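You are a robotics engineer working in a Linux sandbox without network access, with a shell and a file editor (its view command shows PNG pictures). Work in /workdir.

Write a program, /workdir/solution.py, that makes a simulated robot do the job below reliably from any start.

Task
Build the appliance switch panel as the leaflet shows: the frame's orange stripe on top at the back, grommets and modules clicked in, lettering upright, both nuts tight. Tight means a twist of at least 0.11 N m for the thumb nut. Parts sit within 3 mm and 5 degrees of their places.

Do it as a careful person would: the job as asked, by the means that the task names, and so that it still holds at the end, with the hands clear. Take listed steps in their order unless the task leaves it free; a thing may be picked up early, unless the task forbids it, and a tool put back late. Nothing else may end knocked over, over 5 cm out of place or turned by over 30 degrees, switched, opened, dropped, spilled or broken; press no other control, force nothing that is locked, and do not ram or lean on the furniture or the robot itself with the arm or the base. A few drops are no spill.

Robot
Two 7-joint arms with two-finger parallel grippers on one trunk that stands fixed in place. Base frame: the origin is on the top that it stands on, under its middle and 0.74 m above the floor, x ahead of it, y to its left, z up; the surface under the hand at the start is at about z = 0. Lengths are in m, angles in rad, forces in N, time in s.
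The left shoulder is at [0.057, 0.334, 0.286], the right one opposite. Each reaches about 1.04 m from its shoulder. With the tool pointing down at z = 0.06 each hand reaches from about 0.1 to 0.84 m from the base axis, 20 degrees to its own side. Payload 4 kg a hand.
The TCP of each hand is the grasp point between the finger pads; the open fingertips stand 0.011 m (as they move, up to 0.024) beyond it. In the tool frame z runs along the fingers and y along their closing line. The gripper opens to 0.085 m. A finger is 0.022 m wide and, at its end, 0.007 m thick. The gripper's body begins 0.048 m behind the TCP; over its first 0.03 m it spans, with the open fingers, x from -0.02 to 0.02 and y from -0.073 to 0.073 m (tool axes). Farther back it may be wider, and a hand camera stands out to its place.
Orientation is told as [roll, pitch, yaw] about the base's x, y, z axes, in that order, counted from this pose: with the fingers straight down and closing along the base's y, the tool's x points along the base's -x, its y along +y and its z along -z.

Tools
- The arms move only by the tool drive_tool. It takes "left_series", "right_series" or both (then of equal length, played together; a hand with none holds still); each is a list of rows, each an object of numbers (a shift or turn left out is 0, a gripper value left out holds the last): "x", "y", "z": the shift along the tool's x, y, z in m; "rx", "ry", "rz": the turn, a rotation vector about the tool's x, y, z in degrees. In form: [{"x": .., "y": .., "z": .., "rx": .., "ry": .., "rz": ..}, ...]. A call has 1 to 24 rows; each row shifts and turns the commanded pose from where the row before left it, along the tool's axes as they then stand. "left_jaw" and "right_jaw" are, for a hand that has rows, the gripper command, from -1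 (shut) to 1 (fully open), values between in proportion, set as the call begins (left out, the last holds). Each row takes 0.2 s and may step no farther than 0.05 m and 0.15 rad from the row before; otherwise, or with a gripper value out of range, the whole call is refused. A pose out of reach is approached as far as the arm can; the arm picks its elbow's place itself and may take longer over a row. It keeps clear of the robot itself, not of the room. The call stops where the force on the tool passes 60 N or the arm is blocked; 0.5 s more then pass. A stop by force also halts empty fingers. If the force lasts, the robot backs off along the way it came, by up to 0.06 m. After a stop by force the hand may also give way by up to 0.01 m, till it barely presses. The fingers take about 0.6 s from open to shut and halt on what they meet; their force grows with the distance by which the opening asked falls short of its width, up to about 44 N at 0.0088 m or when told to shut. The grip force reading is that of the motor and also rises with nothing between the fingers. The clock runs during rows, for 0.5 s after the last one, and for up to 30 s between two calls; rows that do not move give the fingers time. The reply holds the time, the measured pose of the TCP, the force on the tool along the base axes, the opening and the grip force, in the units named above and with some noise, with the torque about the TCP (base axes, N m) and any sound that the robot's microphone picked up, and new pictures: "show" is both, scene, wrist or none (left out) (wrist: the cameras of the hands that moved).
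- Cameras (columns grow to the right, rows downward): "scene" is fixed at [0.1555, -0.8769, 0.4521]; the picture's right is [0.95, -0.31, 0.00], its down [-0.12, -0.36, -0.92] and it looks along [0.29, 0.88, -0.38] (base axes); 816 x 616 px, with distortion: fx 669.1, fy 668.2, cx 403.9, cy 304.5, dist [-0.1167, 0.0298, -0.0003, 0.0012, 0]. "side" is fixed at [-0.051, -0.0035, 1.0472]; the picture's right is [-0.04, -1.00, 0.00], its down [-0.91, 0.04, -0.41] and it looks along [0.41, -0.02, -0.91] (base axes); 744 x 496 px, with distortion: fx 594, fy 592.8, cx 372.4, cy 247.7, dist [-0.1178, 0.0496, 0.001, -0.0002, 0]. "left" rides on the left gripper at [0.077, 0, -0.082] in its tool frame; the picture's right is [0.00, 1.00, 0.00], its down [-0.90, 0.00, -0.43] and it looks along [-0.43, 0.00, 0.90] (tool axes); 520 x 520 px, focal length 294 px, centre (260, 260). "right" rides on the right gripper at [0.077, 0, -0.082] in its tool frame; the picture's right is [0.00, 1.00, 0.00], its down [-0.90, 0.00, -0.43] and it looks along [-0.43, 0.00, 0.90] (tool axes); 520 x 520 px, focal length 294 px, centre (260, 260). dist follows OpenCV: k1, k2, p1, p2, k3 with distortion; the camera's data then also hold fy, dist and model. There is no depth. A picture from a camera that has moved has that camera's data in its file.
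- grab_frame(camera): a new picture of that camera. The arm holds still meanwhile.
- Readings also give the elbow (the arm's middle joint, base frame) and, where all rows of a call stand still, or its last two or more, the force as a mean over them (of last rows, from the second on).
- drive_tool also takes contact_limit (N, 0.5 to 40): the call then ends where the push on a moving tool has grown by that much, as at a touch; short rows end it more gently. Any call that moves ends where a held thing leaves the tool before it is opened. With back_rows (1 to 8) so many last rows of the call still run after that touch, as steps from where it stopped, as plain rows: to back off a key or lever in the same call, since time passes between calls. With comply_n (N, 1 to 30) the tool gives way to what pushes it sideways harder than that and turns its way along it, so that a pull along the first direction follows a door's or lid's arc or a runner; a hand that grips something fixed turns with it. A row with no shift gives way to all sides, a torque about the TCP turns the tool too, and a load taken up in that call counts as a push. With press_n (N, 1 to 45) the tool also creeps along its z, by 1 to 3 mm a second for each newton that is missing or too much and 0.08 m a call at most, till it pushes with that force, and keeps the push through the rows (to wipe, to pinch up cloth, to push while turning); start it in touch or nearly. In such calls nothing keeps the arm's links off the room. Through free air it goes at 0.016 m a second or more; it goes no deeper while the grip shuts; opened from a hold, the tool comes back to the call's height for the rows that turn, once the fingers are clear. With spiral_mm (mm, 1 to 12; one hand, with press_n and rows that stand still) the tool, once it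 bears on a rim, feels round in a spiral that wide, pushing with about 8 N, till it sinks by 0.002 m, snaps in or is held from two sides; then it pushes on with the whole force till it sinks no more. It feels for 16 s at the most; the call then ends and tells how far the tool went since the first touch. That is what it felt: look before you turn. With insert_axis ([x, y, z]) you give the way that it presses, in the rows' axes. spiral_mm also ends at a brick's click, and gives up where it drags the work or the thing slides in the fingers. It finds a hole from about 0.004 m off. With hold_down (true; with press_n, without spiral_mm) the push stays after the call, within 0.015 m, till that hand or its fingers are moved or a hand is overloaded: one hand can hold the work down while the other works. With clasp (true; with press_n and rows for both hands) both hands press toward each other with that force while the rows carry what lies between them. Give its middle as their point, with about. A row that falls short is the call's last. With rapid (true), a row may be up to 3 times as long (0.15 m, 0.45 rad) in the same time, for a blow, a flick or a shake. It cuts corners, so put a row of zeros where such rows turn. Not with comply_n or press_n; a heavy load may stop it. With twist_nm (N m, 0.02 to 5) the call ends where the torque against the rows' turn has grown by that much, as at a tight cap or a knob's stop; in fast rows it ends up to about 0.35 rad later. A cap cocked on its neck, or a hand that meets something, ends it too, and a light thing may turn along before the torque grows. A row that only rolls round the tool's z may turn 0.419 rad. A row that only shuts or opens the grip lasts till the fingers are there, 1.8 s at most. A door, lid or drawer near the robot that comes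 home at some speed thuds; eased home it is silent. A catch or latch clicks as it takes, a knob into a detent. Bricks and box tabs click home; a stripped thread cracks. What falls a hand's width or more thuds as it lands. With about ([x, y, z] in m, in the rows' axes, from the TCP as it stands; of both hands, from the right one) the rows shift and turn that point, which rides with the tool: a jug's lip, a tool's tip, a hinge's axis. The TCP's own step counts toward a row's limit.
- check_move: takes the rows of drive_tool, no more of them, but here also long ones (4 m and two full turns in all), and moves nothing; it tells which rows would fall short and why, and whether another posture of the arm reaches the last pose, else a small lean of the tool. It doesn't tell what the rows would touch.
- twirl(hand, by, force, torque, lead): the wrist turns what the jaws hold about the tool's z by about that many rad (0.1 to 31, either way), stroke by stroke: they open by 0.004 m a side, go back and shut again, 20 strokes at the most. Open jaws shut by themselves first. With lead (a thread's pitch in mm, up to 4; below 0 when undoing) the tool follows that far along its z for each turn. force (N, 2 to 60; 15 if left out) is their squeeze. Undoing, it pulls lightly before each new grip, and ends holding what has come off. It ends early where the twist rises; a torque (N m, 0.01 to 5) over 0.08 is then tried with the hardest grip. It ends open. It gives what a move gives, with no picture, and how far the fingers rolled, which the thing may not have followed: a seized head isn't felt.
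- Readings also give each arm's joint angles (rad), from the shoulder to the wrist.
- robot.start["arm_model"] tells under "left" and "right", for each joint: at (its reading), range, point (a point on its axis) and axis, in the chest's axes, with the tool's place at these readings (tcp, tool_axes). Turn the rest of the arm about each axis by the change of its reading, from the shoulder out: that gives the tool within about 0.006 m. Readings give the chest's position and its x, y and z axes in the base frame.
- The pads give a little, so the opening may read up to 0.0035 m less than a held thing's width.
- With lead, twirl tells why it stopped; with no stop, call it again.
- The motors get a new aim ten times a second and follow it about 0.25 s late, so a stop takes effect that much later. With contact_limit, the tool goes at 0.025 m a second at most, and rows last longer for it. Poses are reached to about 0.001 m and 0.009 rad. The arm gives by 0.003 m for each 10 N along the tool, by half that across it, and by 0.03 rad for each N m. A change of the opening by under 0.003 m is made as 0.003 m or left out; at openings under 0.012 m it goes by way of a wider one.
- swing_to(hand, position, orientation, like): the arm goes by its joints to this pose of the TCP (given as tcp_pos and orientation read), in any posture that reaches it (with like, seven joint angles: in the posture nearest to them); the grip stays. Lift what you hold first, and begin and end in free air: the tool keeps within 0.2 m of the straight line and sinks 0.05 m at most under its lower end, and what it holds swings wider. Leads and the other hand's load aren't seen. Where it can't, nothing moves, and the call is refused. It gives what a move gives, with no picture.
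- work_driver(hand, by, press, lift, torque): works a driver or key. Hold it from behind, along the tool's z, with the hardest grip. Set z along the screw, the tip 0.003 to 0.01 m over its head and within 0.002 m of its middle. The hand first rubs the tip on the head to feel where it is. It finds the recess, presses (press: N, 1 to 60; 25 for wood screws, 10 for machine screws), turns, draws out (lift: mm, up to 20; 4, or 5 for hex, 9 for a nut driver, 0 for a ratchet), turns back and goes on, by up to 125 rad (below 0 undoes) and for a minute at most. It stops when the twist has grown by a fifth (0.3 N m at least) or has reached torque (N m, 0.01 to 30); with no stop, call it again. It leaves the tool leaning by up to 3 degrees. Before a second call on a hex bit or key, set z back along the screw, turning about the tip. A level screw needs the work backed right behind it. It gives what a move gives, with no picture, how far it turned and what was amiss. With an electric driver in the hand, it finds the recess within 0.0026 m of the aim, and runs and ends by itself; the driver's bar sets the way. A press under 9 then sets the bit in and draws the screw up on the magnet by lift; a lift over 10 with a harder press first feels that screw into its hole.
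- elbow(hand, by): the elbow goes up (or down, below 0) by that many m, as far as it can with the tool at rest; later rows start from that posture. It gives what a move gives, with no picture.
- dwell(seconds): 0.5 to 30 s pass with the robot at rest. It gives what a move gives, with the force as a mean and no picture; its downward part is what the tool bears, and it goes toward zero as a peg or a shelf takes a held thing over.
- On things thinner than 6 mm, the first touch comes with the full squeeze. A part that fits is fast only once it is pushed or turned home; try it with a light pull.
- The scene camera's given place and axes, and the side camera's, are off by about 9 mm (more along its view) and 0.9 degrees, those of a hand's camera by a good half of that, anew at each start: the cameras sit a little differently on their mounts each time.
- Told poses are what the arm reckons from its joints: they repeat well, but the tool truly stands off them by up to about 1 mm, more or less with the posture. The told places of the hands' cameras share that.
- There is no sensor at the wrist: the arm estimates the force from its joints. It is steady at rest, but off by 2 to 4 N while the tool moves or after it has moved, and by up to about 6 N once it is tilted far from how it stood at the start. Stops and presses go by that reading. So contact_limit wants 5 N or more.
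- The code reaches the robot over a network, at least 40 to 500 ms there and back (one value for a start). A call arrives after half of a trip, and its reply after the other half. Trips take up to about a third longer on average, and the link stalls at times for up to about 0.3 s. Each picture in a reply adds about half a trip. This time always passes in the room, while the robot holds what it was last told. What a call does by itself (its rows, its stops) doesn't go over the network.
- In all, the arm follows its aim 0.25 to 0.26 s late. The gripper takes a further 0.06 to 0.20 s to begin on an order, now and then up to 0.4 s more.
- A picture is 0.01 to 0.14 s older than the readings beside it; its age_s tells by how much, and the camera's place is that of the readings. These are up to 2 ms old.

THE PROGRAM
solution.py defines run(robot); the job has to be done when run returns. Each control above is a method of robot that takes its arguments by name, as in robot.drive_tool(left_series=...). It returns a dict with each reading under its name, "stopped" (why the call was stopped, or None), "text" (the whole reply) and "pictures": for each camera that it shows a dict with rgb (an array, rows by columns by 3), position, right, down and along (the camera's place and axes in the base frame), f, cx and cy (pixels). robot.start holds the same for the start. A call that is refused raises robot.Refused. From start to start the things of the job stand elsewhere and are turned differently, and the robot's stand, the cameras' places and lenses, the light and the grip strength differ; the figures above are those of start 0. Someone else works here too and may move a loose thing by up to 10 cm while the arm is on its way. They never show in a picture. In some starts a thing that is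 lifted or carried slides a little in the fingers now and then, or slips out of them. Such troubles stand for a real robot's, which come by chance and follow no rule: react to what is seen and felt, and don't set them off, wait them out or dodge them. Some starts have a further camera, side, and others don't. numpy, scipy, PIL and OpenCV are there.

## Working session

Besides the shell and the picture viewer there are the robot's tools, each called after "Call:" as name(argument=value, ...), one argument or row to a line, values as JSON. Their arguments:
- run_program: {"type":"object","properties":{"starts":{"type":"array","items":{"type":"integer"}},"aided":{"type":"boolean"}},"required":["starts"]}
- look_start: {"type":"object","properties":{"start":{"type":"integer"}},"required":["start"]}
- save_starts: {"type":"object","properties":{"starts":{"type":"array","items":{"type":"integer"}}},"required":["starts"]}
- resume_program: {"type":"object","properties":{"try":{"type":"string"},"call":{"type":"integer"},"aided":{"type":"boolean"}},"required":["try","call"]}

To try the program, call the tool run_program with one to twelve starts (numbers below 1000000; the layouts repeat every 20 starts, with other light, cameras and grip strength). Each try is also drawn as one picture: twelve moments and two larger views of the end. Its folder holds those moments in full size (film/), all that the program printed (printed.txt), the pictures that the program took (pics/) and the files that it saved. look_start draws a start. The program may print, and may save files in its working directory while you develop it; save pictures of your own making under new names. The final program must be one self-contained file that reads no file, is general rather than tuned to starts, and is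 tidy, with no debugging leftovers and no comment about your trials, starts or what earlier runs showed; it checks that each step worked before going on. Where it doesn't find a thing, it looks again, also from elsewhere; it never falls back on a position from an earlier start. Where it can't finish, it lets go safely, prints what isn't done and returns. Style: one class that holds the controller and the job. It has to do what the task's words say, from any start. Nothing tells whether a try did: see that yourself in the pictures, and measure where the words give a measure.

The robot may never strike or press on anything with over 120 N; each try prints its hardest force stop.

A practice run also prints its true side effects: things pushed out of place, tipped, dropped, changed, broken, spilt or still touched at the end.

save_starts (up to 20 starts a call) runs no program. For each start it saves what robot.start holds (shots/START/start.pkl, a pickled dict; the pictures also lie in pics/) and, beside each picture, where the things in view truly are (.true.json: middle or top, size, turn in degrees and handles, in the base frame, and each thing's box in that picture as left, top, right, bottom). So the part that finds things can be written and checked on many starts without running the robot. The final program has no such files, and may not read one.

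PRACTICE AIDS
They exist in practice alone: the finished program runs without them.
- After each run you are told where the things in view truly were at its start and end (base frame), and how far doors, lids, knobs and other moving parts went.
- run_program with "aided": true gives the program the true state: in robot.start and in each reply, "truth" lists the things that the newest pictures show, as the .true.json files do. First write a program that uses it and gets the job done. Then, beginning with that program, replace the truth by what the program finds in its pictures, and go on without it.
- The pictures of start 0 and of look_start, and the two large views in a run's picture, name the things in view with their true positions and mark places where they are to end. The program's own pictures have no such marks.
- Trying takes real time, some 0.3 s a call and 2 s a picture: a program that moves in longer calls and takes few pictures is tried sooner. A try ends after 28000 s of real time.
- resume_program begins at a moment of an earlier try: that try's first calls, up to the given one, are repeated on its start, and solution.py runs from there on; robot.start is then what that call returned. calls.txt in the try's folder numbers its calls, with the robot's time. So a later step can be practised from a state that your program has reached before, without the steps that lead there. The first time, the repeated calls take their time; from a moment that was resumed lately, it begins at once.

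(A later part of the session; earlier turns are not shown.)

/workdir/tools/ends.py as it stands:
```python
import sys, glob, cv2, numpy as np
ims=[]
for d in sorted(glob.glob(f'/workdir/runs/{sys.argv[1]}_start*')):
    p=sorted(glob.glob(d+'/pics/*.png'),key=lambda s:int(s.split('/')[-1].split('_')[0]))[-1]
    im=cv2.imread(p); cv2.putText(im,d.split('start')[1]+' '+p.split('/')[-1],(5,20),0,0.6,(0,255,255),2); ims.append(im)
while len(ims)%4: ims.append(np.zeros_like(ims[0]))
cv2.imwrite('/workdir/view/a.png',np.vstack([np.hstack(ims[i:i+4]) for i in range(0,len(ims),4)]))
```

Call:
run_program(
  starts=[5000,5021,5042,5063,5084,5105,5126,5147,5168,5189,5210,5231],
  aided=false,
)

```text
start 5000: the program ran to its end; ended at 1579 s after 817 calls; force stops 0; side effects: none; picture: runs/040_start5000/film.png
truly, at the start (base frame, m): grid frame middle [0.297, -0.343, 0.018], turned -78.0 degrees; brown fuse carrier middle [0.148, 0.065, 0.016], turned 52.0 degrees; red fuse carrier middle [0.299, 0.072, 0.016], turned 131.0 degrees; brown fuse carrier middle [0.49, 0.094, 0.016], turned 65.0 degrees; red fuse carrier middle [0.548, 0.296, 0.016], turned -3.0 degrees; brass cover plate middle [0.5, -0.295, 0.017], turned -90.0 degrees; cable grommet middle [0.348, -0.17, 0.009], turned -145.0 degrees; cable grommet middle [0.328, -0.229, 0.009], turned 110.0 degrees; blue rocker module middle [0.545, 0.143, 0.012], turned 5.0 degrees; fuse module middle [0.378, 0.101, 0.018], turned -72.0 degrees; yellow rocker module middle [0.519, 0.396, 0.012], turned 102.0 degrees; fuse module middle [0.355, 0.167, 0.012], turned 67.0 degrees; green rocker module middle [0.464, 0.164, 0.02], turned -109.0 degrees; fuse module middle [0.281, 0.193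, 0.012], turned 1.0 degrees; black rocker module middle [0.546, 0.231, 0.012], turned 165.0 degrees; fuse module middle [0.446, 0.231, 0.012], turned -164.0 degrees
truly, at the end (base frame, m): grid frame middle [0.366, -0.039, 0.062], turned -90.0 degrees; brown fuse carrier middle [0.335, -0.052, 0.076], turned 90.0 degrees; red fuse carrier middle [0.334, -0.078, 0.076], turned 89.0 degrees; brown fuse carrier middle [0.334, 0.0, 0.076], turned 89.0 degrees; red fuse carrier middle [0.335, -0.026, 0.076], turned -90.0 degrees; brass cover plate middle [0.365, -0.04, 0.067], turned -90.0 degrees; cable grommet middle [0.365, -0.014, 0.024], turned -117.0 degrees; cable grommet middle [0.365, -0.066, 0.024], turned 141.0 degrees; blue rocker module middle [0.397, 0.0, 0.064], turned -90.0 degrees; fuse module middle [0.335, 0.0, 0.062], turned -90.0 degrees; yellow rocker module middle [0.397, -0.026, 0.064], turned -90.0 degrees; fuse module middle [0.335, -0.052, 0.062], turned 90.0 degrees; green rocker module middle [0.397, -0.052, 0.064], turned -90.0 degrees; fuse module middle [0.335, -0.078, 0.062], turned -90.0 degrees; black rocker module middle [0.397, -0.078, 0.064], turned -90.0 degrees; fuse module middle [0.335, -0.026, 0.062], turned -90.0 degrees
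The panel is built.

start 5021: the program ran to its end; ended at 1624 s after 745 calls; force stops 0; side effects: none; picture: runs/040_start5021/film.png
truly, at the start (base frame, m): grid frame middle [0.219, -0.233, 0.012], turned -74.0 degrees; brown fuse carrier middle [0.385, 0.44, 0.016], turned -49.0 degrees; red fuse carrier middle [0.179, 0.035, 0.016], turned 65.0 degrees; brown fuse carrier middle [0.509, 0.086, 0.016], turned 150.0 degrees; red fuse carrier middle [0.44, 0.329, 0.016], turned -73.0 degrees; brass cover plate middle [0.515, -0.2, 0.017], turned -81.0 degrees; cable grommet middle [0.393, -0.12, 0.009], turned 22.0 degrees; cable grommet middle [0.281, -0.1, 0.009], turned -95.0 degrees; blue rocker module middle [0.476, 0.271, 0.02], turned -107.0 degrees; fuse module middle [0.327, 0.225, 0.018], turned -94.0 degrees; yellow rocker module middle [0.546, 0.401, 0.012], turned 156.0 degrees; fuse module middle [0.312, 0.269, 0.018], turned -90.0 degrees; green rocker module middle [0.492, 0.207, 0.012], turned -115.0 degrees; fuse module middle [0.332, 0.345, 0.012], turned -77.0 degrees; black rocker module middle [0.46, 0.379, 0.02], turned -121.0 degrees; fuse module middle [0.5, 0.5, 0.012], turned 47.0 degrees
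truly, at the end (base frame, m): grid frame middle [0.365, 0.06, 0.062], turned -90.0 degrees; brown fuse carrier middle [0.334, 0.048, 0.076], turned -90.0 degrees; red fuse carrier middle [0.334, 0.022, 0.076], turned 89.0 degrees; brown fuse carrier middle [0.334, 0.099, 0.076], turned 89.0 degrees; red fuse carrier middle [0.334, 0.074, 0.076], turned -90.0 degrees; brass cover plate middle [0.365, 0.06, 0.067], turned -90.0 degrees; cable grommet middle [0.365, 0.086, 0.024], turned 111.0 degrees; cable grommet middle [0.365, 0.034, 0.024], turned 163.0 degrees; blue rocker module middle [0.397, 0.099, 0.064], turned -91.0 degrees; fuse module middle [0.335, 0.1, 0.062], turned -90.0 degrees; yellow rocker module middle [0.396, 0.073, 0.064], turned -91.0 degrees; fuse module middle [0.334, 0.074, 0.062], turned -90.0 degrees; green rocker module middle [0.396, 0.047, 0.064], turned -91.0 degrees; fuse module middle [0.334, 0.048, 0.062], turned -91.0 degrees; black rocker module middle [0.396, 0.021, 0.064], turned -90.0 degrees; fuse module middle [0.334, 0.022, 0.062], turned 90.0 degrees
Trying again, since the fingers did not close on the fuse module as they should.
The panel is built.

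start 5042: the program ran to its end; ended at 2092 s after 918 calls; force stops 0; side effects: none; picture: runs/040_start5042/film.png
truly, at the start (base frame, m): grid frame middle [0.225, -0.238, 0.018], turned -85.0 degrees; brown fuse carrier middle [0.376, 0.099, 0.016], turned 35.0 degrees; red fuse carrier middle [0.189, 0.51, 0.016], turned -94.0 degrees; brown fuse carrier middle [0.139, 0.288, 0.016], turned 55.0 degrees; red fuse carrier middle [0.465, 0.23, 0.016], turned -32.0 degrees; brass cover plate middle [0.401, -0.193, 0.017], turned -93.0 degrees; cable grommet middle [0.168, -0.099, 0.009], turned 15.0 degrees; cable grommet middle [0.245, -0.13, 0.009], turned 24.0 degrees; blue rocker module middle [0.442, 0.143, 0.012], turned 87.0 degrees; fuse module middle [0.327, 0.195, 0.012], turned 19.0 degrees; yellow rocker module middle [0.448, 0.426, 0.012], turned 67.0 degrees; fuse module middle [0.246, 0.284, 0.012], turned 10.0 degrees; green rocker module middle [0.401, 0.209, 0.012], turned 9.0 degrees; fuse module middle [0.324, 0.317, 0.012], turned 147.0 degrees; black rocker module middle [0.412, 0.315, 0.012], turned 17.0 degrees; fuse module middle [0.349, 0.413, 0.012], turned 53.0 degrees
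truly, at the end (base frame, m): grid frame middle [0.265, 0.061, 0.062], turned -91.0 degrees; brown fuse carrier middle [0.234, 0.048, 0.076], turned 89.0 degrees; red fuse carrier middle [0.234, 0.022, 0.076], turned -90.0 degrees; brown fuse carrier middle [0.234, 0.1, 0.076], turned 89.0 degrees; red fuse carrier middle [0.234, 0.074, 0.076], turned -91.0 degrees; brass cover plate middle [0.265, 0.06, 0.067], turned -91.0 degrees; cable grommet middle [0.265, 0.034, 0.024], turned 101.0 degrees; cable grommet middle [0.265, 0.086, 0.024], turned 112.0 degrees; blue rocker module middle [0.297, 0.1, 0.064], turned -91.0 degrees; fuse module middle [0.234, 0.022, 0.062], turned 89.0 degrees; yellow rocker module middle [0.296, 0.074, 0.064], turned -90.0 degrees; fuse module middle [0.234, 0.048, 0.062], turned 89.0 degrees; green rocker module middle [0.296, 0.048, 0.064], turned -91.0 degrees; fuse module middle [0.235, 0.1, 0.062], turned 89.0 degrees; black rocker module middle [0.296, 0.022, 0.064], turned -91.0 degrees; fuse module middle [0.234, 0.074, 0.062], turned 89.0 degrees
The panel is built.

start 5063: the program ran to its end; ended at 1660 s after 869 calls; force stops 0; side effects: none; picture: runs/040_start5063/film.png
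truly, at the start (base frame, m): grid frame middle [0.226, -0.289, 0.018], turned -89.0 degrees; brown fuse carrier middle [0.488, 0.343, 0.016], turned -74.0 degrees; red fuse carrier middle [0.197, 0.405, 0.016], turned 9.0 degrees; brown fuse carrier middle [0.531, 0.234, 0.016], turned -56.0 degrees; red fuse carrier middle [0.449, 0.059, 0.016], turned 19.0 degrees; brass cover plate middle [0.455, -0.246, 0.017], turned -91.0 degrees; cable grommet middle [0.208, -0.162, 0.009], turned -146.0 degrees; cable grommet middle [0.314, -0.146, 0.009], turned -59.0 degrees; blue rocker module middle [0.441, 0.215, 0.012], turned 18.0 degrees; fuse module middle [0.255, 0.184, 0.012], turned 138.0 degrees; yellow rocker module middle [0.374, 0.405, 0.012], turned 166.0 degrees; fuse module middle [0.233, 0.254, 0.012], turned 9.0 degrees; green rocker module middle [0.428, 0.145, 0.02], turned -82.0 degrees; fuse module middle [0.326, 0.222, 0.012], turned 133.0 degrees; black rocker module middle [0.428, 0.319, 0.02], turned -125.0 degrees; fuse module middle [0.357, 0.322, 0.012], turned -51.0 degrees
truly, at the end (base frame, m): grid frame middle [0.315, 0.011, 0.062], turned -90.0 degrees; brown fuse carrier middle [0.284, -0.002, 0.076], turned -90.0 degrees; red fuse carrier middle [0.284, -0.028, 0.076], turned 90.0 degrees; brown fuse carrier middle [0.284, 0.05, 0.076], turned -90.0 degrees; red fuse carrier middle [0.284, 0.024, 0.076], turned 89.0 degrees; brass cover plate middle [0.315, 0.01, 0.067], turned -90.0 degrees; cable grommet middle [0.315, -0.016, 0.024], turned -56.0 degrees; cable grommet middle [0.315, 0.036, 0.024], turned 30.0 degrees; blue rocker module middle [0.346, 0.05, 0.064], turned -91.0 degrees; fuse module middle [0.284, -0.028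, 0.062], turned -90.0 degrees; yellow rocker module middle [0.346, 0.024, 0.064], turned -90.0 degrees; fuse module middle [0.284, -0.002, 0.062], turned 90.0 degrees; green rocker module middle [0.346, -0.002, 0.064], turned -90.0 degrees; fuse module middle [0.284, 0.05, 0.062], turned -90.0 degrees; black rocker module middle [0.346, -0.028, 0.064], turned -90.0 degrees; fuse module middle [0.284, 0.024, 0.062], turned -91.0 degrees
Trying again, since the fuse module slipped out of the fingers.
Trying again, since the fuse module was not where it had been seen.
The panel is built.

start 5084: the program ran to its end; ended at 1566 s after 772 calls; force stops 0; side effects: none; picture: runs/040_start5084/film.png
truly, at the start (base frame, m): grid frame middle [0.287, -0.204, 0.018], turned -92.0 degrees; brown fuse carrier middle [0.218, -0.043, 0.016], turned -138.0 degrees; red fuse carrier middle [0.477, 0.311, 0.016], turned -117.0 degrees; brown fuse carrier middle [0.215, 0.212, 0.016], turned 106.0 degrees; red fuse carrier middle [0.26, 0.186, 0.016], turned -176.0 degrees; brass cover plate middle [0.492, -0.192, 0.017], turned -89.0 degrees; cable grommet middle [0.167, 0.007, 0.009], turned 87.0 degrees; cable grommet middle [0.521, -0.049, 0.009], turned -178.0 degrees; blue rocker module middle [0.507, 0.253, 0.02], turned -68.0 degrees; fuse module middle [0.399, 0.221, 0.018], turned -88.0 degrees; yellow rocker module middle [0.43, 0.461, 0.012], turned -93.0 degrees; fuse module middle [0.369, 0.278, 0.018], turned -100.0 degrees; green rocker module middle [0.472, 0.185, 0.012], turned 23.0 degrees; fuse module middle [0.451, 0.37, 0.012], turned 87.0 degrees; black rocker module middle [0.545, 0.34, 0.02], turned -107.0 degrees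; fuse module middle [0.351, 0.399, 0.012], turned -1.0 degrees
truly, at the end (base frame, m): grid frame middle [0.366, 0.06, 0.062], turned -90.0 degrees; brown fuse carrier middle [0.335, 0.047, 0.076], turned 90.0 degrees; red fuse carrier middle [0.334, 0.021, 0.076], turned -90.0 degrees; brown fuse carrier middle [0.334, 0.098, 0.076], turned 90.0 degrees; red fuse carrier middle [0.334, 0.072, 0.076], turned -90.0 degrees; brass cover plate middle [0.366, 0.06, 0.067], turned -90.0 degrees; cable grommet middle [0.365, 0.034, 0.024], turned -2.0 degrees; cable grommet middle [0.365, 0.086, 0.024], turned 102.0 degrees; blue rocker module middle [0.397, 0.099, 0.064], turned -90.0 degrees; fuse module middle [0.335, 0.099, 0.062], turned -90.0 degrees; yellow rocker module middle [0.397, 0.073, 0.064], turned -90.0 degrees; fuse module middle [0.335, 0.073, 0.062], turned -90.0 degrees; green rocker module middle [0.397, 0.047, 0.064], turned -90.0 degrees; fuse module middle [0.335, 0.047, 0.062], turned 90.0 degrees; black rocker module middle [0.397, 0.021, 0.064], turned -90.0 degrees; fuse module middle [0.335, 0.021, 0.062], turned -90.0 degrees
Trying again, since the brown carrier slipped out of the fingers.
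Trying again, since the brown carrier slipped out of the fingers.
The panel is built.

start 5105: the program ran to its end; ended at 1669 s after 889 calls; force stops 0; side effects: none; picture: runs/040_start5105/film.png
truly, at the start (base frame, m): grid frame middle [0.207, -0.269, 0.016], turned -91.0 degrees; brown fuse carrier middle [0.434, 0.404, 0.016], turned 53.0 degrees; red fuse carrier middle [0.126, -0.086, 0.016], turned 44.0 degrees; brown fuse carrier middle [0.103, 0.066, 0.016], turned 79.0 degrees; red fuse carrier middle [0.111, -0.041, 0.016], turned -46.0 degrees; brass cover plate middle [0.386, -0.232, 0.015], turned -89.0 degrees; cable grommet middle [0.062, -0.059, 0.009], turned 179.0 degrees; cable grommet middle [0.259, -0.161, 0.009], turned 32.0 degrees; blue rocker module middle [0.435, 0.102, 0.02], turned -115.0 degrees; fuse module middle [0.2, 0.125, 0.012], turned 12.0 degrees; yellow rocker module middle [0.394, 0.325, 0.012], turned -167.0 degrees; fuse module middle [0.34, 0.131, 0.018], turned -56.0 degrees; green rocker module middle [0.402, 0.041, 0.012], turned -81.0 degrees; fuse module middle [0.328, 0.219, 0.012], turned 82.0 degrees; black rocker module middle [0.418, 0.175, 0.012], turned -133.0 degrees; fuse module middle [0.297, 0.292, 0.012], turned 131.0 degrees
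truly, at the end (base frame, m): grid frame middle [0.265, -0.039, 0.062], turned -90.0 degrees; brown fuse carrier middle [0.234, -0.052, 0.076], turned -90.0 degrees; red fuse carrier middle [0.234, -0.078, 0.076], turned -90.0 degrees; brown fuse carrier middle [0.234, 0.0, 0.076], turned 90.0 degrees; red fuse carrier middle [0.234, -0.026, 0.076], turned 90.0 degrees; brass cover plate middle [0.265, -0.04, 0.067], turned 90.0 degrees; cable grommet middle [0.265, -0.066, 0.024], turned -33.0 degrees; cable grommet middle [0.265, -0.014, 0.024], turned 35.0 degrees; blue rocker module middle [0.296, 0.0, 0.064], turned -90.0 degrees; fuse module middle [0.234, -0.052, 0.062], turned -90.0 degrees; yellow rocker module middle [0.296, -0.026, 0.064], turned -90.0 degrees; fuse module middle [0.234, 0.0, 0.062], turned -90.0 degrees; green rocker module middle [0.296, -0.052, 0.064], turned -90.0 degrees; fuse module middle [0.234, -0.078, 0.062], turned -90.0 degrees; black rocker module middle [0.296, -0.078, 0.064], turned -90.0 degrees; fuse module middle [0.234, -0.026, 0.062], turned -90.0 degrees
Trying again, since the red carrier cannot be fitted in this grip.
The panel is built.

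start 5126: the program ran to its end; ended at 1938 s after 990 calls; force stops 0; side effects: none; picture: runs/040_start5126/film.png
truly, at the start (base frame, m): grid frame middle [0.312, -0.333, 0.018], turned -84.0 degrees; brown fuse carrier middle [0.439, 0.363, 0.016], turned 84.0 degrees; red fuse carrier middle [0.524, 0.233, 0.016], turned -65.0 degrees; brown fuse carrier middle [0.504, -0.144, 0.016], turned -37.0 degrees; red fuse carrier middle [0.21, 0.293, 0.016], turned -144.0 degrees; brass cover plate middle [0.498, -0.297, 0.017], turned -88.0 degrees; cable grommet middle [0.226, -0.186, 0.009], turned -58.0 degrees; cable grommet middle [0.376, -0.185, 0.009], turned -126.0 degrees; blue rocker module middle [0.525, 0.174, 0.012], turned -163.0 degrees; fuse module middle [0.283, 0.088, 0.012], turned 88.0 degrees; yellow rocker module middle [0.342, 0.282, 0.02], turned -95.0 degrees; fuse module middle [0.331, 0.151, 0.012], turned 169.0 degrees; green rocker module middle [0.426, 0.167, 0.012], turned -80.0 degrees; fuse module middle [0.347, 0.212, 0.018], turned -69.0 degrees; black rocker module middle [0.443, 0.256, 0.02], turned -85.0 degrees; fuse module middle [0.349, 0.364, 0.012], turned 11.0 degrees
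truly, at the end (base frame, m): grid frame middle [0.366, -0.039, 0.062], turned -90.0 degrees; brown fuse carrier middle [0.334, 0.0, 0.076], turned 89.0 degrees; red fuse carrier middle [0.335, -0.026, 0.076], turned -90.0 degrees; brown fuse carrier middle [0.334, -0.052, 0.076], turned -91.0 degrees; red fuse carrier middle [0.334, -0.078, 0.076], turned -90.0 degrees; brass cover plate middle [0.366, -0.039, 0.067], turned -90.0 degrees; cable grommet middle [0.365, -0.066, 0.024], turned 30.0 degrees; cable grommet middle [0.365, -0.014, 0.024], turned -69.0 degrees; blue rocker module middle [0.397, -0.001, 0.064], turned -90.0 degrees; fuse module middle [0.334, -0.052, 0.062], turned 90.0 degrees; yellow rocker module middle [0.397, -0.027, 0.064], turned -90.0 degrees; fuse module middle [0.335, -0.026, 0.062], turned -90.0 degrees; green rocker module middle [0.396, -0.053, 0.064], turned -90.0 degrees; fuse module middle [0.335, 0.0, 0.062], turned -90.0 degrees; black rocker module middle [0.396, -0.079, 0.064], turned -90.0 degrees; fuse module middle [0.334, -0.078, 0.062], turned -91.0 degrees
Trying again, since the green rocker slipped out of the fingers.
Trying again, since the brown carrier cannot be fitted in this grip.
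Trying again, since the brown carrier would not go into its seat.
Trying again, since the brown carrier looked different from close by.
The panel is built.

start 5147: the program ran to its end; ended at 1767 s after 758 calls; force stops 0; side effects: none; picture: runs/040_start5147/film.png
truly, at the start (base frame, m): grid frame middle [0.221, -0.329, 0.017], turned -72.0 degrees; brown fuse carrier middle [0.493, 0.029, 0.016], turned 31.0 degrees; red fuse carrier middle [0.087, -0.001, 0.016], turned -20.0 degrees; brown fuse carrier middle [0.444, -0.008, 0.016], turned -20.0 degrees; red fuse carrier middle [0.249, 0.328, 0.016], turned -31.0 degrees; brass cover plate middle [0.437, -0.291, 0.017], turned -90.0 degrees; cable grommet middle [0.161, -0.024, 0.009], turned 102.0 degrees; cable grommet middle [0.29, -0.184, 0.009], turned -105.0 degrees; blue rocker module middle [0.479, 0.156, 0.02], turned -121.0 degrees; fuse module middle [0.301, 0.119, 0.012], turned 152.0 degrees; yellow rocker module middle [0.428, 0.321, 0.012], turned 160.0 degrees; fuse module middle [0.313, 0.2, 0.012], turned 63.0 degrees; green rocker module middle [0.406, 0.109, 0.02], turned -85.0 degrees; fuse module middle [0.428, 0.215, 0.012], turned 3.0 degrees; black rocker module middle [0.533, 0.25, 0.012], turned -63.0 degrees; fuse module middle [0.199, 0.233, 0.012], turned 116.0 degrees
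truly, at the end (base frame, m): grid frame middle [0.315, -0.039, 0.062], turned -91.0 degrees; brown fuse carrier middle [0.284, -0.052, 0.076], turned 89.0 degrees; red fuse carrier middle [0.285, -0.026, 0.076], turned -91.0 degrees; brown fuse carrier middle [0.284, 0.0, 0.076], turned -92.0 degrees; red fuse carrier middle [0.283, -0.078, 0.076], turned -90.0 degrees; brass cover plate middle [0.315, -0.04, 0.067], turned -91.0 degrees; cable grommet middle [0.315, -0.066, 0.024], turned -170.0 degrees; cable grommet middle [0.315, -0.014, 0.024], turned 172.0 degrees; blue rocker module middle [0.347, -0.001, 0.064], turned -91.0 degrees; fuse module middle [0.284, -0.078, 0.062], turned -91.0 degrees; yellow rocker module middle [0.346, -0.027, 0.064], turned -91.0 degrees; fuse module middle [0.284, -0.052, 0.062], turned 89.0 degrees; green rocker module middle [0.346, -0.053, 0.064], turned -91.0 degrees; fuse module middle [0.285, 0.0, 0.062], turned -91.0 degrees; black rocker module middle [0.346, -0.079, 0.064], turned -91.0 degrees; fuse module middle [0.284, -0.026, 0.062], turned -91.0 degrees
Trying again, since the fingers did not close on the yellow rocker as they should.
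The panel is built.

start 5168: the program ran to its end; ended at 1673 s after 825 calls; force stops 0; side effects: none; picture: runs/040_start5168/film.png
truly, at the start (base frame, m): grid frame middle [0.32, -0.175, 0.018], turned -90.0 degrees; brown fuse carrier middle [0.226, 0.003, 0.016], turned -16.0 degrees; red fuse carrier middle [0.447, 0.268, 0.016], turned -87.0 degrees; brown fuse carrier middle [0.19, 0.127, 0.016], turned 115.0 degrees; red fuse carrier middle [0.167, 0.206, 0.016], turned -139.0 degrees; brass cover plate middle [0.491, -0.153, 0.017], turned -85.0 degrees; cable grommet middle [0.271, -0.034, 0.009], turned 171.0 degrees; cable grommet middle [0.318, -0.061, 0.009], turned -161.0 degrees; blue rocker module middle [0.455, 0.32, 0.012], turned -120.0 degrees; fuse module middle [0.283, 0.258, 0.012], turned -114.0 degrees; yellow rocker module middle [0.584, 0.447, 0.012], turned 61.0 degrees; fuse module middle [0.342, 0.321, 0.018], turned -71.0 degrees; green rocker module middle [0.506, 0.236, 0.02], turned -58.0 degrees; fuse module middle [0.359, 0.375, 0.018], turned -87.0 degrees; black rocker module middle [0.543, 0.316, 0.02], turned -99.0 degrees; fuse module middle [0.514, 0.487, 0.012], turned 160.0 degrees
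truly, at the end (base frame, m): grid frame middle [0.365, 0.11, 0.062], turned -90.0 degrees; brown fuse carrier middle [0.334, 0.149, 0.076], turned -90.0 degrees; red fuse carrier middle [0.334, 0.071, 0.076], turned -91.0 degrees; brown fuse carrier middle [0.334, 0.098, 0.076], turned 90.0 degrees; red fuse carrier middle [0.334, 0.124, 0.076], turned -91.0 degrees; brass cover plate middle [0.366, 0.11, 0.067], turned -90.0 degrees; cable grommet middle [0.365, 0.084, 0.024], turned -100.0 degrees; cable grommet middle [0.365, 0.136, 0.024], turned -73.0 degrees; blue rocker module middle [0.397, 0.149, 0.064], turned -90.0 degrees; fuse module middle [0.334, 0.072, 0.062], turned -90.0 degrees; yellow rocker module middle [0.397, 0.123, 0.064], turned -91.0 degrees; fuse module middle [0.335, 0.124, 0.062], turned 89.0 degrees; green rocker module middle [0.396, 0.097, 0.064], turned -90.0 degrees; fuse module middle [0.335, 0.15, 0.062], turned -90.0 degrees; black rocker module middle [0.396, 0.071, 0.064], turned -90.0 degrees; fuse module middle [0.334, 0.098, 0.062], turned 90.0 degrees
Trying again, since the fuse module slipped out of the fingers.
The panel is built.

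start 5189: the program ran to its end; ended at 2083 s after 1008 calls; force stops 0; side effects: none; picture: runs/040_start5189/film.png
truly, at the start (base frame, m): grid frame middle [0.446, -0.294, 0.018], turned -51.0 degrees; brown fuse carrier middle [0.339, 0.104, 0.016], turned -170.0 degrees; red fuse carrier middle [-0.075, 0.093, 0.016], turned -101.0 degrees; brown fuse carrier middle [0.214, 0.035, 0.016], turned 3.0 degrees; red fuse carrier middle [0.208, 0.315, 0.016], turned -23.0 degrees; brass cover plate middle [0.562, -0.138, 0.017], turned -45.0 degrees; cable grommet middle [0.375, -0.188, 0.009], turned 167.0 degrees; cable grommet middle [0.324, -0.225, 0.009], turned -57.0 degrees; blue rocker module middle [0.265, 0.238, 0.012], turned -147.0 degrees; fuse module middle [0.102, 0.041, 0.012], turned -57.0 degrees; yellow rocker module middle [0.012, 0.195, 0.02], turned -37.0 degrees; fuse module middle [0.13, 0.114, 0.018], turned -44.0 degrees; green rocker module middle [0.283, 0.137, 0.012], turned -104.0 degrees; fuse module middle [0.097, 0.165, 0.012], turned 126.0 degrees; black rocker module middle [0.149, 0.199, 0.02], turned -35.0 degrees; fuse module middle [0.033, 0.111, 0.012], turned 95.0 degrees
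truly, at the end (base frame, m): grid frame middle [0.287, -0.053, 0.062], turned -45.0 degrees; brown fuse carrier middle [0.238, -0.047, 0.076], turned 134.0 degrees; red fuse carrier middle [0.256, -0.066, 0.076], turned 135.0 degrees; brown fuse carrier middle [0.274, -0.085, 0.076], turned -45.0 degrees; red fuse carrier middle [0.293, -0.103, 0.076], turned -47.0 degrees; brass cover plate middle [0.287, -0.053, 0.067], turned -45.0 degrees; cable grommet middle [0.268, -0.035, 0.024], turned 119.0 degrees; cable grommet middle [0.305, -0.071, 0.024], turned -104.0 degrees; blue rocker module middle [0.282, -0.004, 0.064], turned -45.0 degrees; fuse module middle [0.293, -0.103, 0.062], turned -45.0 degrees; yellow rocker module middle [0.3, -0.022, 0.064], turned -45.0 degrees; fuse module middle [0.238, -0.047, 0.062], turned -45.0 degrees; green rocker module middle [0.318, -0.04, 0.064], turned -45.0 degrees; fuse module middle [0.256, -0.066, 0.062], turned -45.0 degrees; black rocker module middle [0.337, -0.059, 0.064], turned -45.0 degrees; fuse module middle [0.274, -0.084, 0.062], turned -45.0 degrees
The panel is built.

start 5210: the program ran to its end; ended at 1573 s after 706 calls; force stops 0; side effects: none; picture: runs/040_start5210/film.png
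truly, at the start (base frame, m): grid frame middle [0.301, -0.366, 0.018], turned -94.0 degrees; brown fuse carrier middle [0.527, -0.138, 0.016], turned 175.0 degrees; red fuse carrier middle [0.271, 0.046, 0.016], turned 130.0 degrees; brown fuse carrier middle [0.365, 0.295, 0.016], turned -22.0 degrees; red fuse carrier middle [0.216, -0.03, 0.016], turned -73.0 degrees; brass cover plate middle [0.518, -0.349, 0.017], turned -85.0 degrees; cable grommet middle [0.352, -0.224, 0.009], turned -28.0 degrees; cable grommet middle [0.448, -0.224, 0.009], turned -116.0 degrees; blue rocker module middle [0.505, 0.123, 0.012], turned 104.0 degrees; fuse module middle [0.38, 0.054, 0.012], turned -108.0 degrees; yellow rocker module middle [0.464, 0.291, 0.02], turned -103.0 degrees; fuse module middle [0.369, 0.113, 0.018], turned -88.0 degrees; green rocker module middle [0.474, 0.04, 0.02], turned -96.0 degrees; fuse module middle [0.368, 0.192, 0.012], turned 79.0 degrees; black rocker module middle [0.449, 0.185, 0.02], turned -72.0 degrees; fuse module middle [0.386, 0.351, 0.012], turned 99.0 degrees
truly, at the end (base frame, m): grid frame middle [0.366, -0.09, 0.062], turned -90.0 degrees; brown fuse carrier middle [0.335, -0.103, 0.076], turned 90.0 degrees; red fuse carrier middle [0.334, -0.129, 0.076], turned 90.0 degrees; brown fuse carrier middle [0.335, -0.051, 0.076], turned -92.0 degrees; red fuse carrier middle [0.335, -0.077, 0.076], turned -90.0 degrees; brass cover plate middle [0.366, -0.091, 0.067], turned -90.0 degrees; cable grommet middle [0.365, -0.116, 0.024], turned -1.0 degrees; cable grommet middle [0.365, -0.064, 0.024], turned -85.0 degrees; blue rocker module middle [0.397, -0.051, 0.064], turned -89.0 degrees; fuse module middle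 [0.335, -0.103, 0.062], turned -90.0 degrees; yellow rocker module middle [0.397, -0.077, 0.064], turned -90.0 degrees; fuse module middle [0.335, -0.051, 0.062], turned -90.0 degrees; green rocker module middle [0.397, -0.103, 0.064], turned -90.0 degrees; fuse module middle [0.335, -0.077, 0.062], turned 90.0 degrees; black rocker module middle [0.397, -0.129, 0.064], turned -90.0 degrees; fuse module middle [0.335, -0.129, 0.062], turned 90.0 degrees
The panel is built.

start 5231: the program ran to its end; ended at 1551 s after 789 calls; force stops 0; side effects: none; picture: runs/040_start5231/film.png
truly, at the start (base frame, m): grid frame middle [0.245, -0.155, 0.018], turned -101.0 degrees; brown fuse carrier middle [0.306, 0.557, 0.016], turned -74.0 degrees; red fuse carrier middle [0.498, 0.323, 0.016], turned -179.0 degrees; brown fuse carrier middle [0.176, 0.053, 0.016], turned 90.0 degrees; red fuse carrier middle [0.385, 0.226, 0.016], turned 156.0 degrees; brass cover plate middle [0.434, -0.143, 0.017], turned -85.0 degrees; cable grommet middle [0.18, -0.019, 0.009], turned -84.0 degrees; cable grommet middle [0.452, 0.09, 0.009], turned 69.0 degrees; blue rocker module middle [0.419, 0.336, 0.02], turned -111.0 degrees; fuse module middle [0.275, 0.24, 0.018], turned -92.0 degrees; yellow rocker module middle [0.456, 0.487, 0.012], turned 81.0 degrees; fuse module middle [0.228, 0.319, 0.012], turned -175.0 degrees; green rocker module middle [0.471, 0.268, 0.012], turned -94.0 degrees; fuse module middle [0.349, 0.361, 0.012], turned -110.0 degrees; black rocker module middle [0.413, 0.409, 0.012], turned -173.0 degrees; fuse module middle [0.211, 0.421, 0.012], turned -163.0 degrees
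truly, at the end (base frame, m): grid frame middle [0.315, 0.11, 0.062], turned -90.0 degrees; brown fuse carrier middle [0.284, 0.149, 0.076], turned -90.0 degrees; red fuse carrier middle [0.284, 0.123, 0.076], turned -90.0 degrees; brown fuse carrier middle [0.284, 0.097, 0.076], turned 90.0 degrees; red fuse carrier middle [0.284, 0.072, 0.076], turned 89.0 degrees; brass cover plate middle [0.316, 0.111, 0.067], turned -90.0 degrees; cable grommet middle [0.315, 0.084, 0.024], turned -87.0 degrees; cable grommet middle [0.315, 0.136, 0.024], turned -18.0 degrees; blue rocker module middle [0.346, 0.149, 0.064], turned -90.0 degrees; fuse module middle [0.284, 0.149, 0.062], turned -90.0 degrees; yellow rocker module middle [0.346, 0.123, 0.064], turned -90.0 degrees; fuse module middle [0.284, 0.071, 0.062], turned -90.0 degrees; green rocker module middle [0.346, 0.097, 0.064], turned -90.0 degrees; fuse module middle [0.284, 0.123, 0.062], turned -90.0 degrees; black rocker module middle [0.346, 0.071, 0.064], turned -90.0 degrees; fuse module middle [0.284, 0.097, 0.062], turned 90.0 degrees
Trying again, since the fingers did not close on the grommet as they should.
The panel is built.
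```

```bash
cd /workdir; cmp solution.py runs/040_start5000/solution.py && echo same; grep -i twirl runs/040_start5000/calls.txt | cut -c1-260; python3 tools/ends.py 040; for d in runs/040_start*; do echo -n "$d twirls: "; grep -ci twirl $d/calls.txt; done
```

```text
same
742 1129.8 s twirl
745 1188.6 s twirl
748 1247.8 s twirl
753 1306.7 s twirl
758 1322.4 s twirl
783 1360.3 s twirl
788 1422.1 s twirl
793 1483.3 s twirl
798 1543.6 s twirl
803 1559.2 s twirl
runs/040_start5000 twirls: 10
runs/040_start5021 twirls: 10
runs/040_start5042 twirls: 10
runs/040_start5063 twirls: 10
runs/040_start5084 twirls: 10
runs/040_start5105 twirls: 10
runs/040_start5126 twirls: 10
runs/040_start5147 twirls: 10
runs/040_start5168 twirls: 10
runs/040_start5189 twirls: 10
runs/040_start5210 twirls: 10
runs/040_start5231 twirls: 10
```

View /workdir/view/a.png

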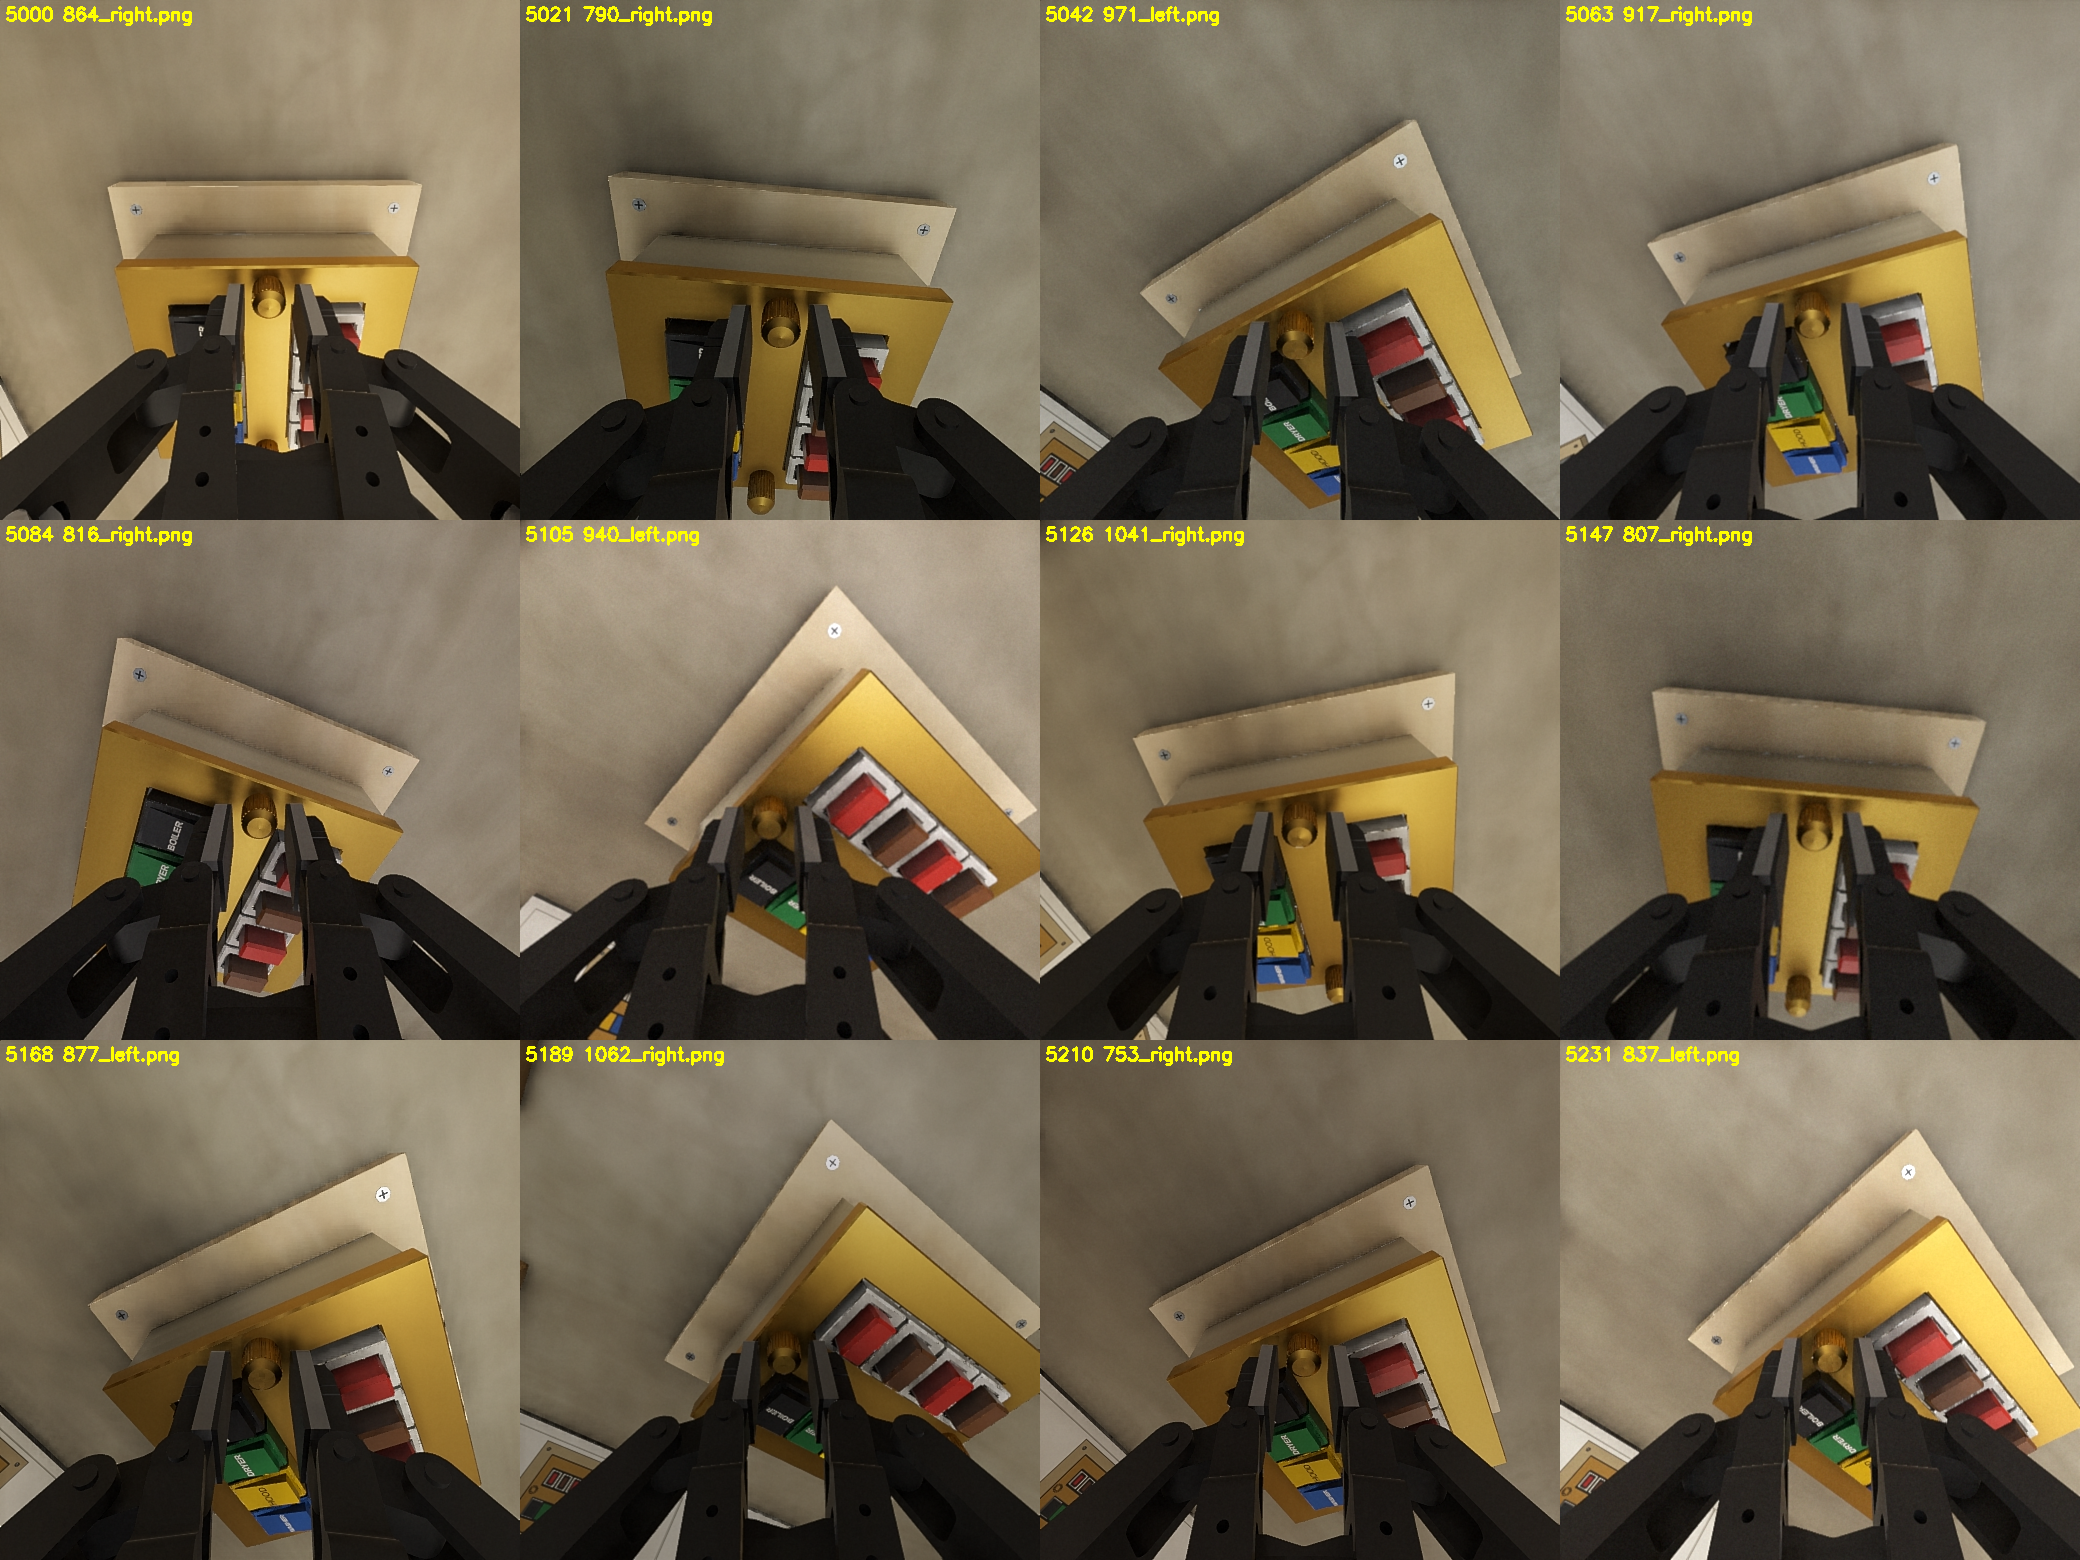

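```bash
cd /workdir; python3 - <<'E'
import glob, cv2, numpy as np
ims=[]
for d in sorted(glob.glob('runs/040_start*')):
    im=cv2.imread(sorted(glob.glob(d+'/film/*.png'))[-1]); im=cv2.resize(im,(612,462),interpolation=cv2.INTER_AREA)
    cv2.putText(im,d.split('start')[1],(5,20),0,0.7,(0,255,255),2); ims.append(im)
cv2.imwrite('view/b.png',np.vstack([np.hstack(ims[i:i+4]) for i in range(0,12,4)]))
E
grep -n "def spins" -A10 src/*.py; grep -n "HANDED" src/*.py | head -3; grep -n "def cover" -A16 src/*.py
```

```text
src/3_detect.py:52:def spins(kind):
src/3_detect.py-53-    """The turns in which a part may be fitted."""
src/3_detect.py-54-    return [np.eye(4)] + [HALF_TURN] * (kind not in HANDED)
src/3_detect.py-55-
src/3_detect.py-56-
src/3_detect.py-57-def resting_level(kind):
src/3_detect.py-58-    return BATTEN_TOP if kind in OUTLINES else 0
src/3_detect.py-59-
src/3_detect.py-60-
src/3_detect.py-61-def core_of(kind, where):
src/3_detect.py-62-    """The room that the inner part of a thing takes."""
src/3_detect.py:40:ROUND, HANDED = ('grommet', 'nut'), ROCKERS + ['frame']
src/3_detect.py:54:    return [np.eye(4)] + [HALF_TURN] * (kind not in HANDED)
src/3_detect.py:165:        plain = down in (FLAT, OVERTURNED) and kind not in HANDED
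```

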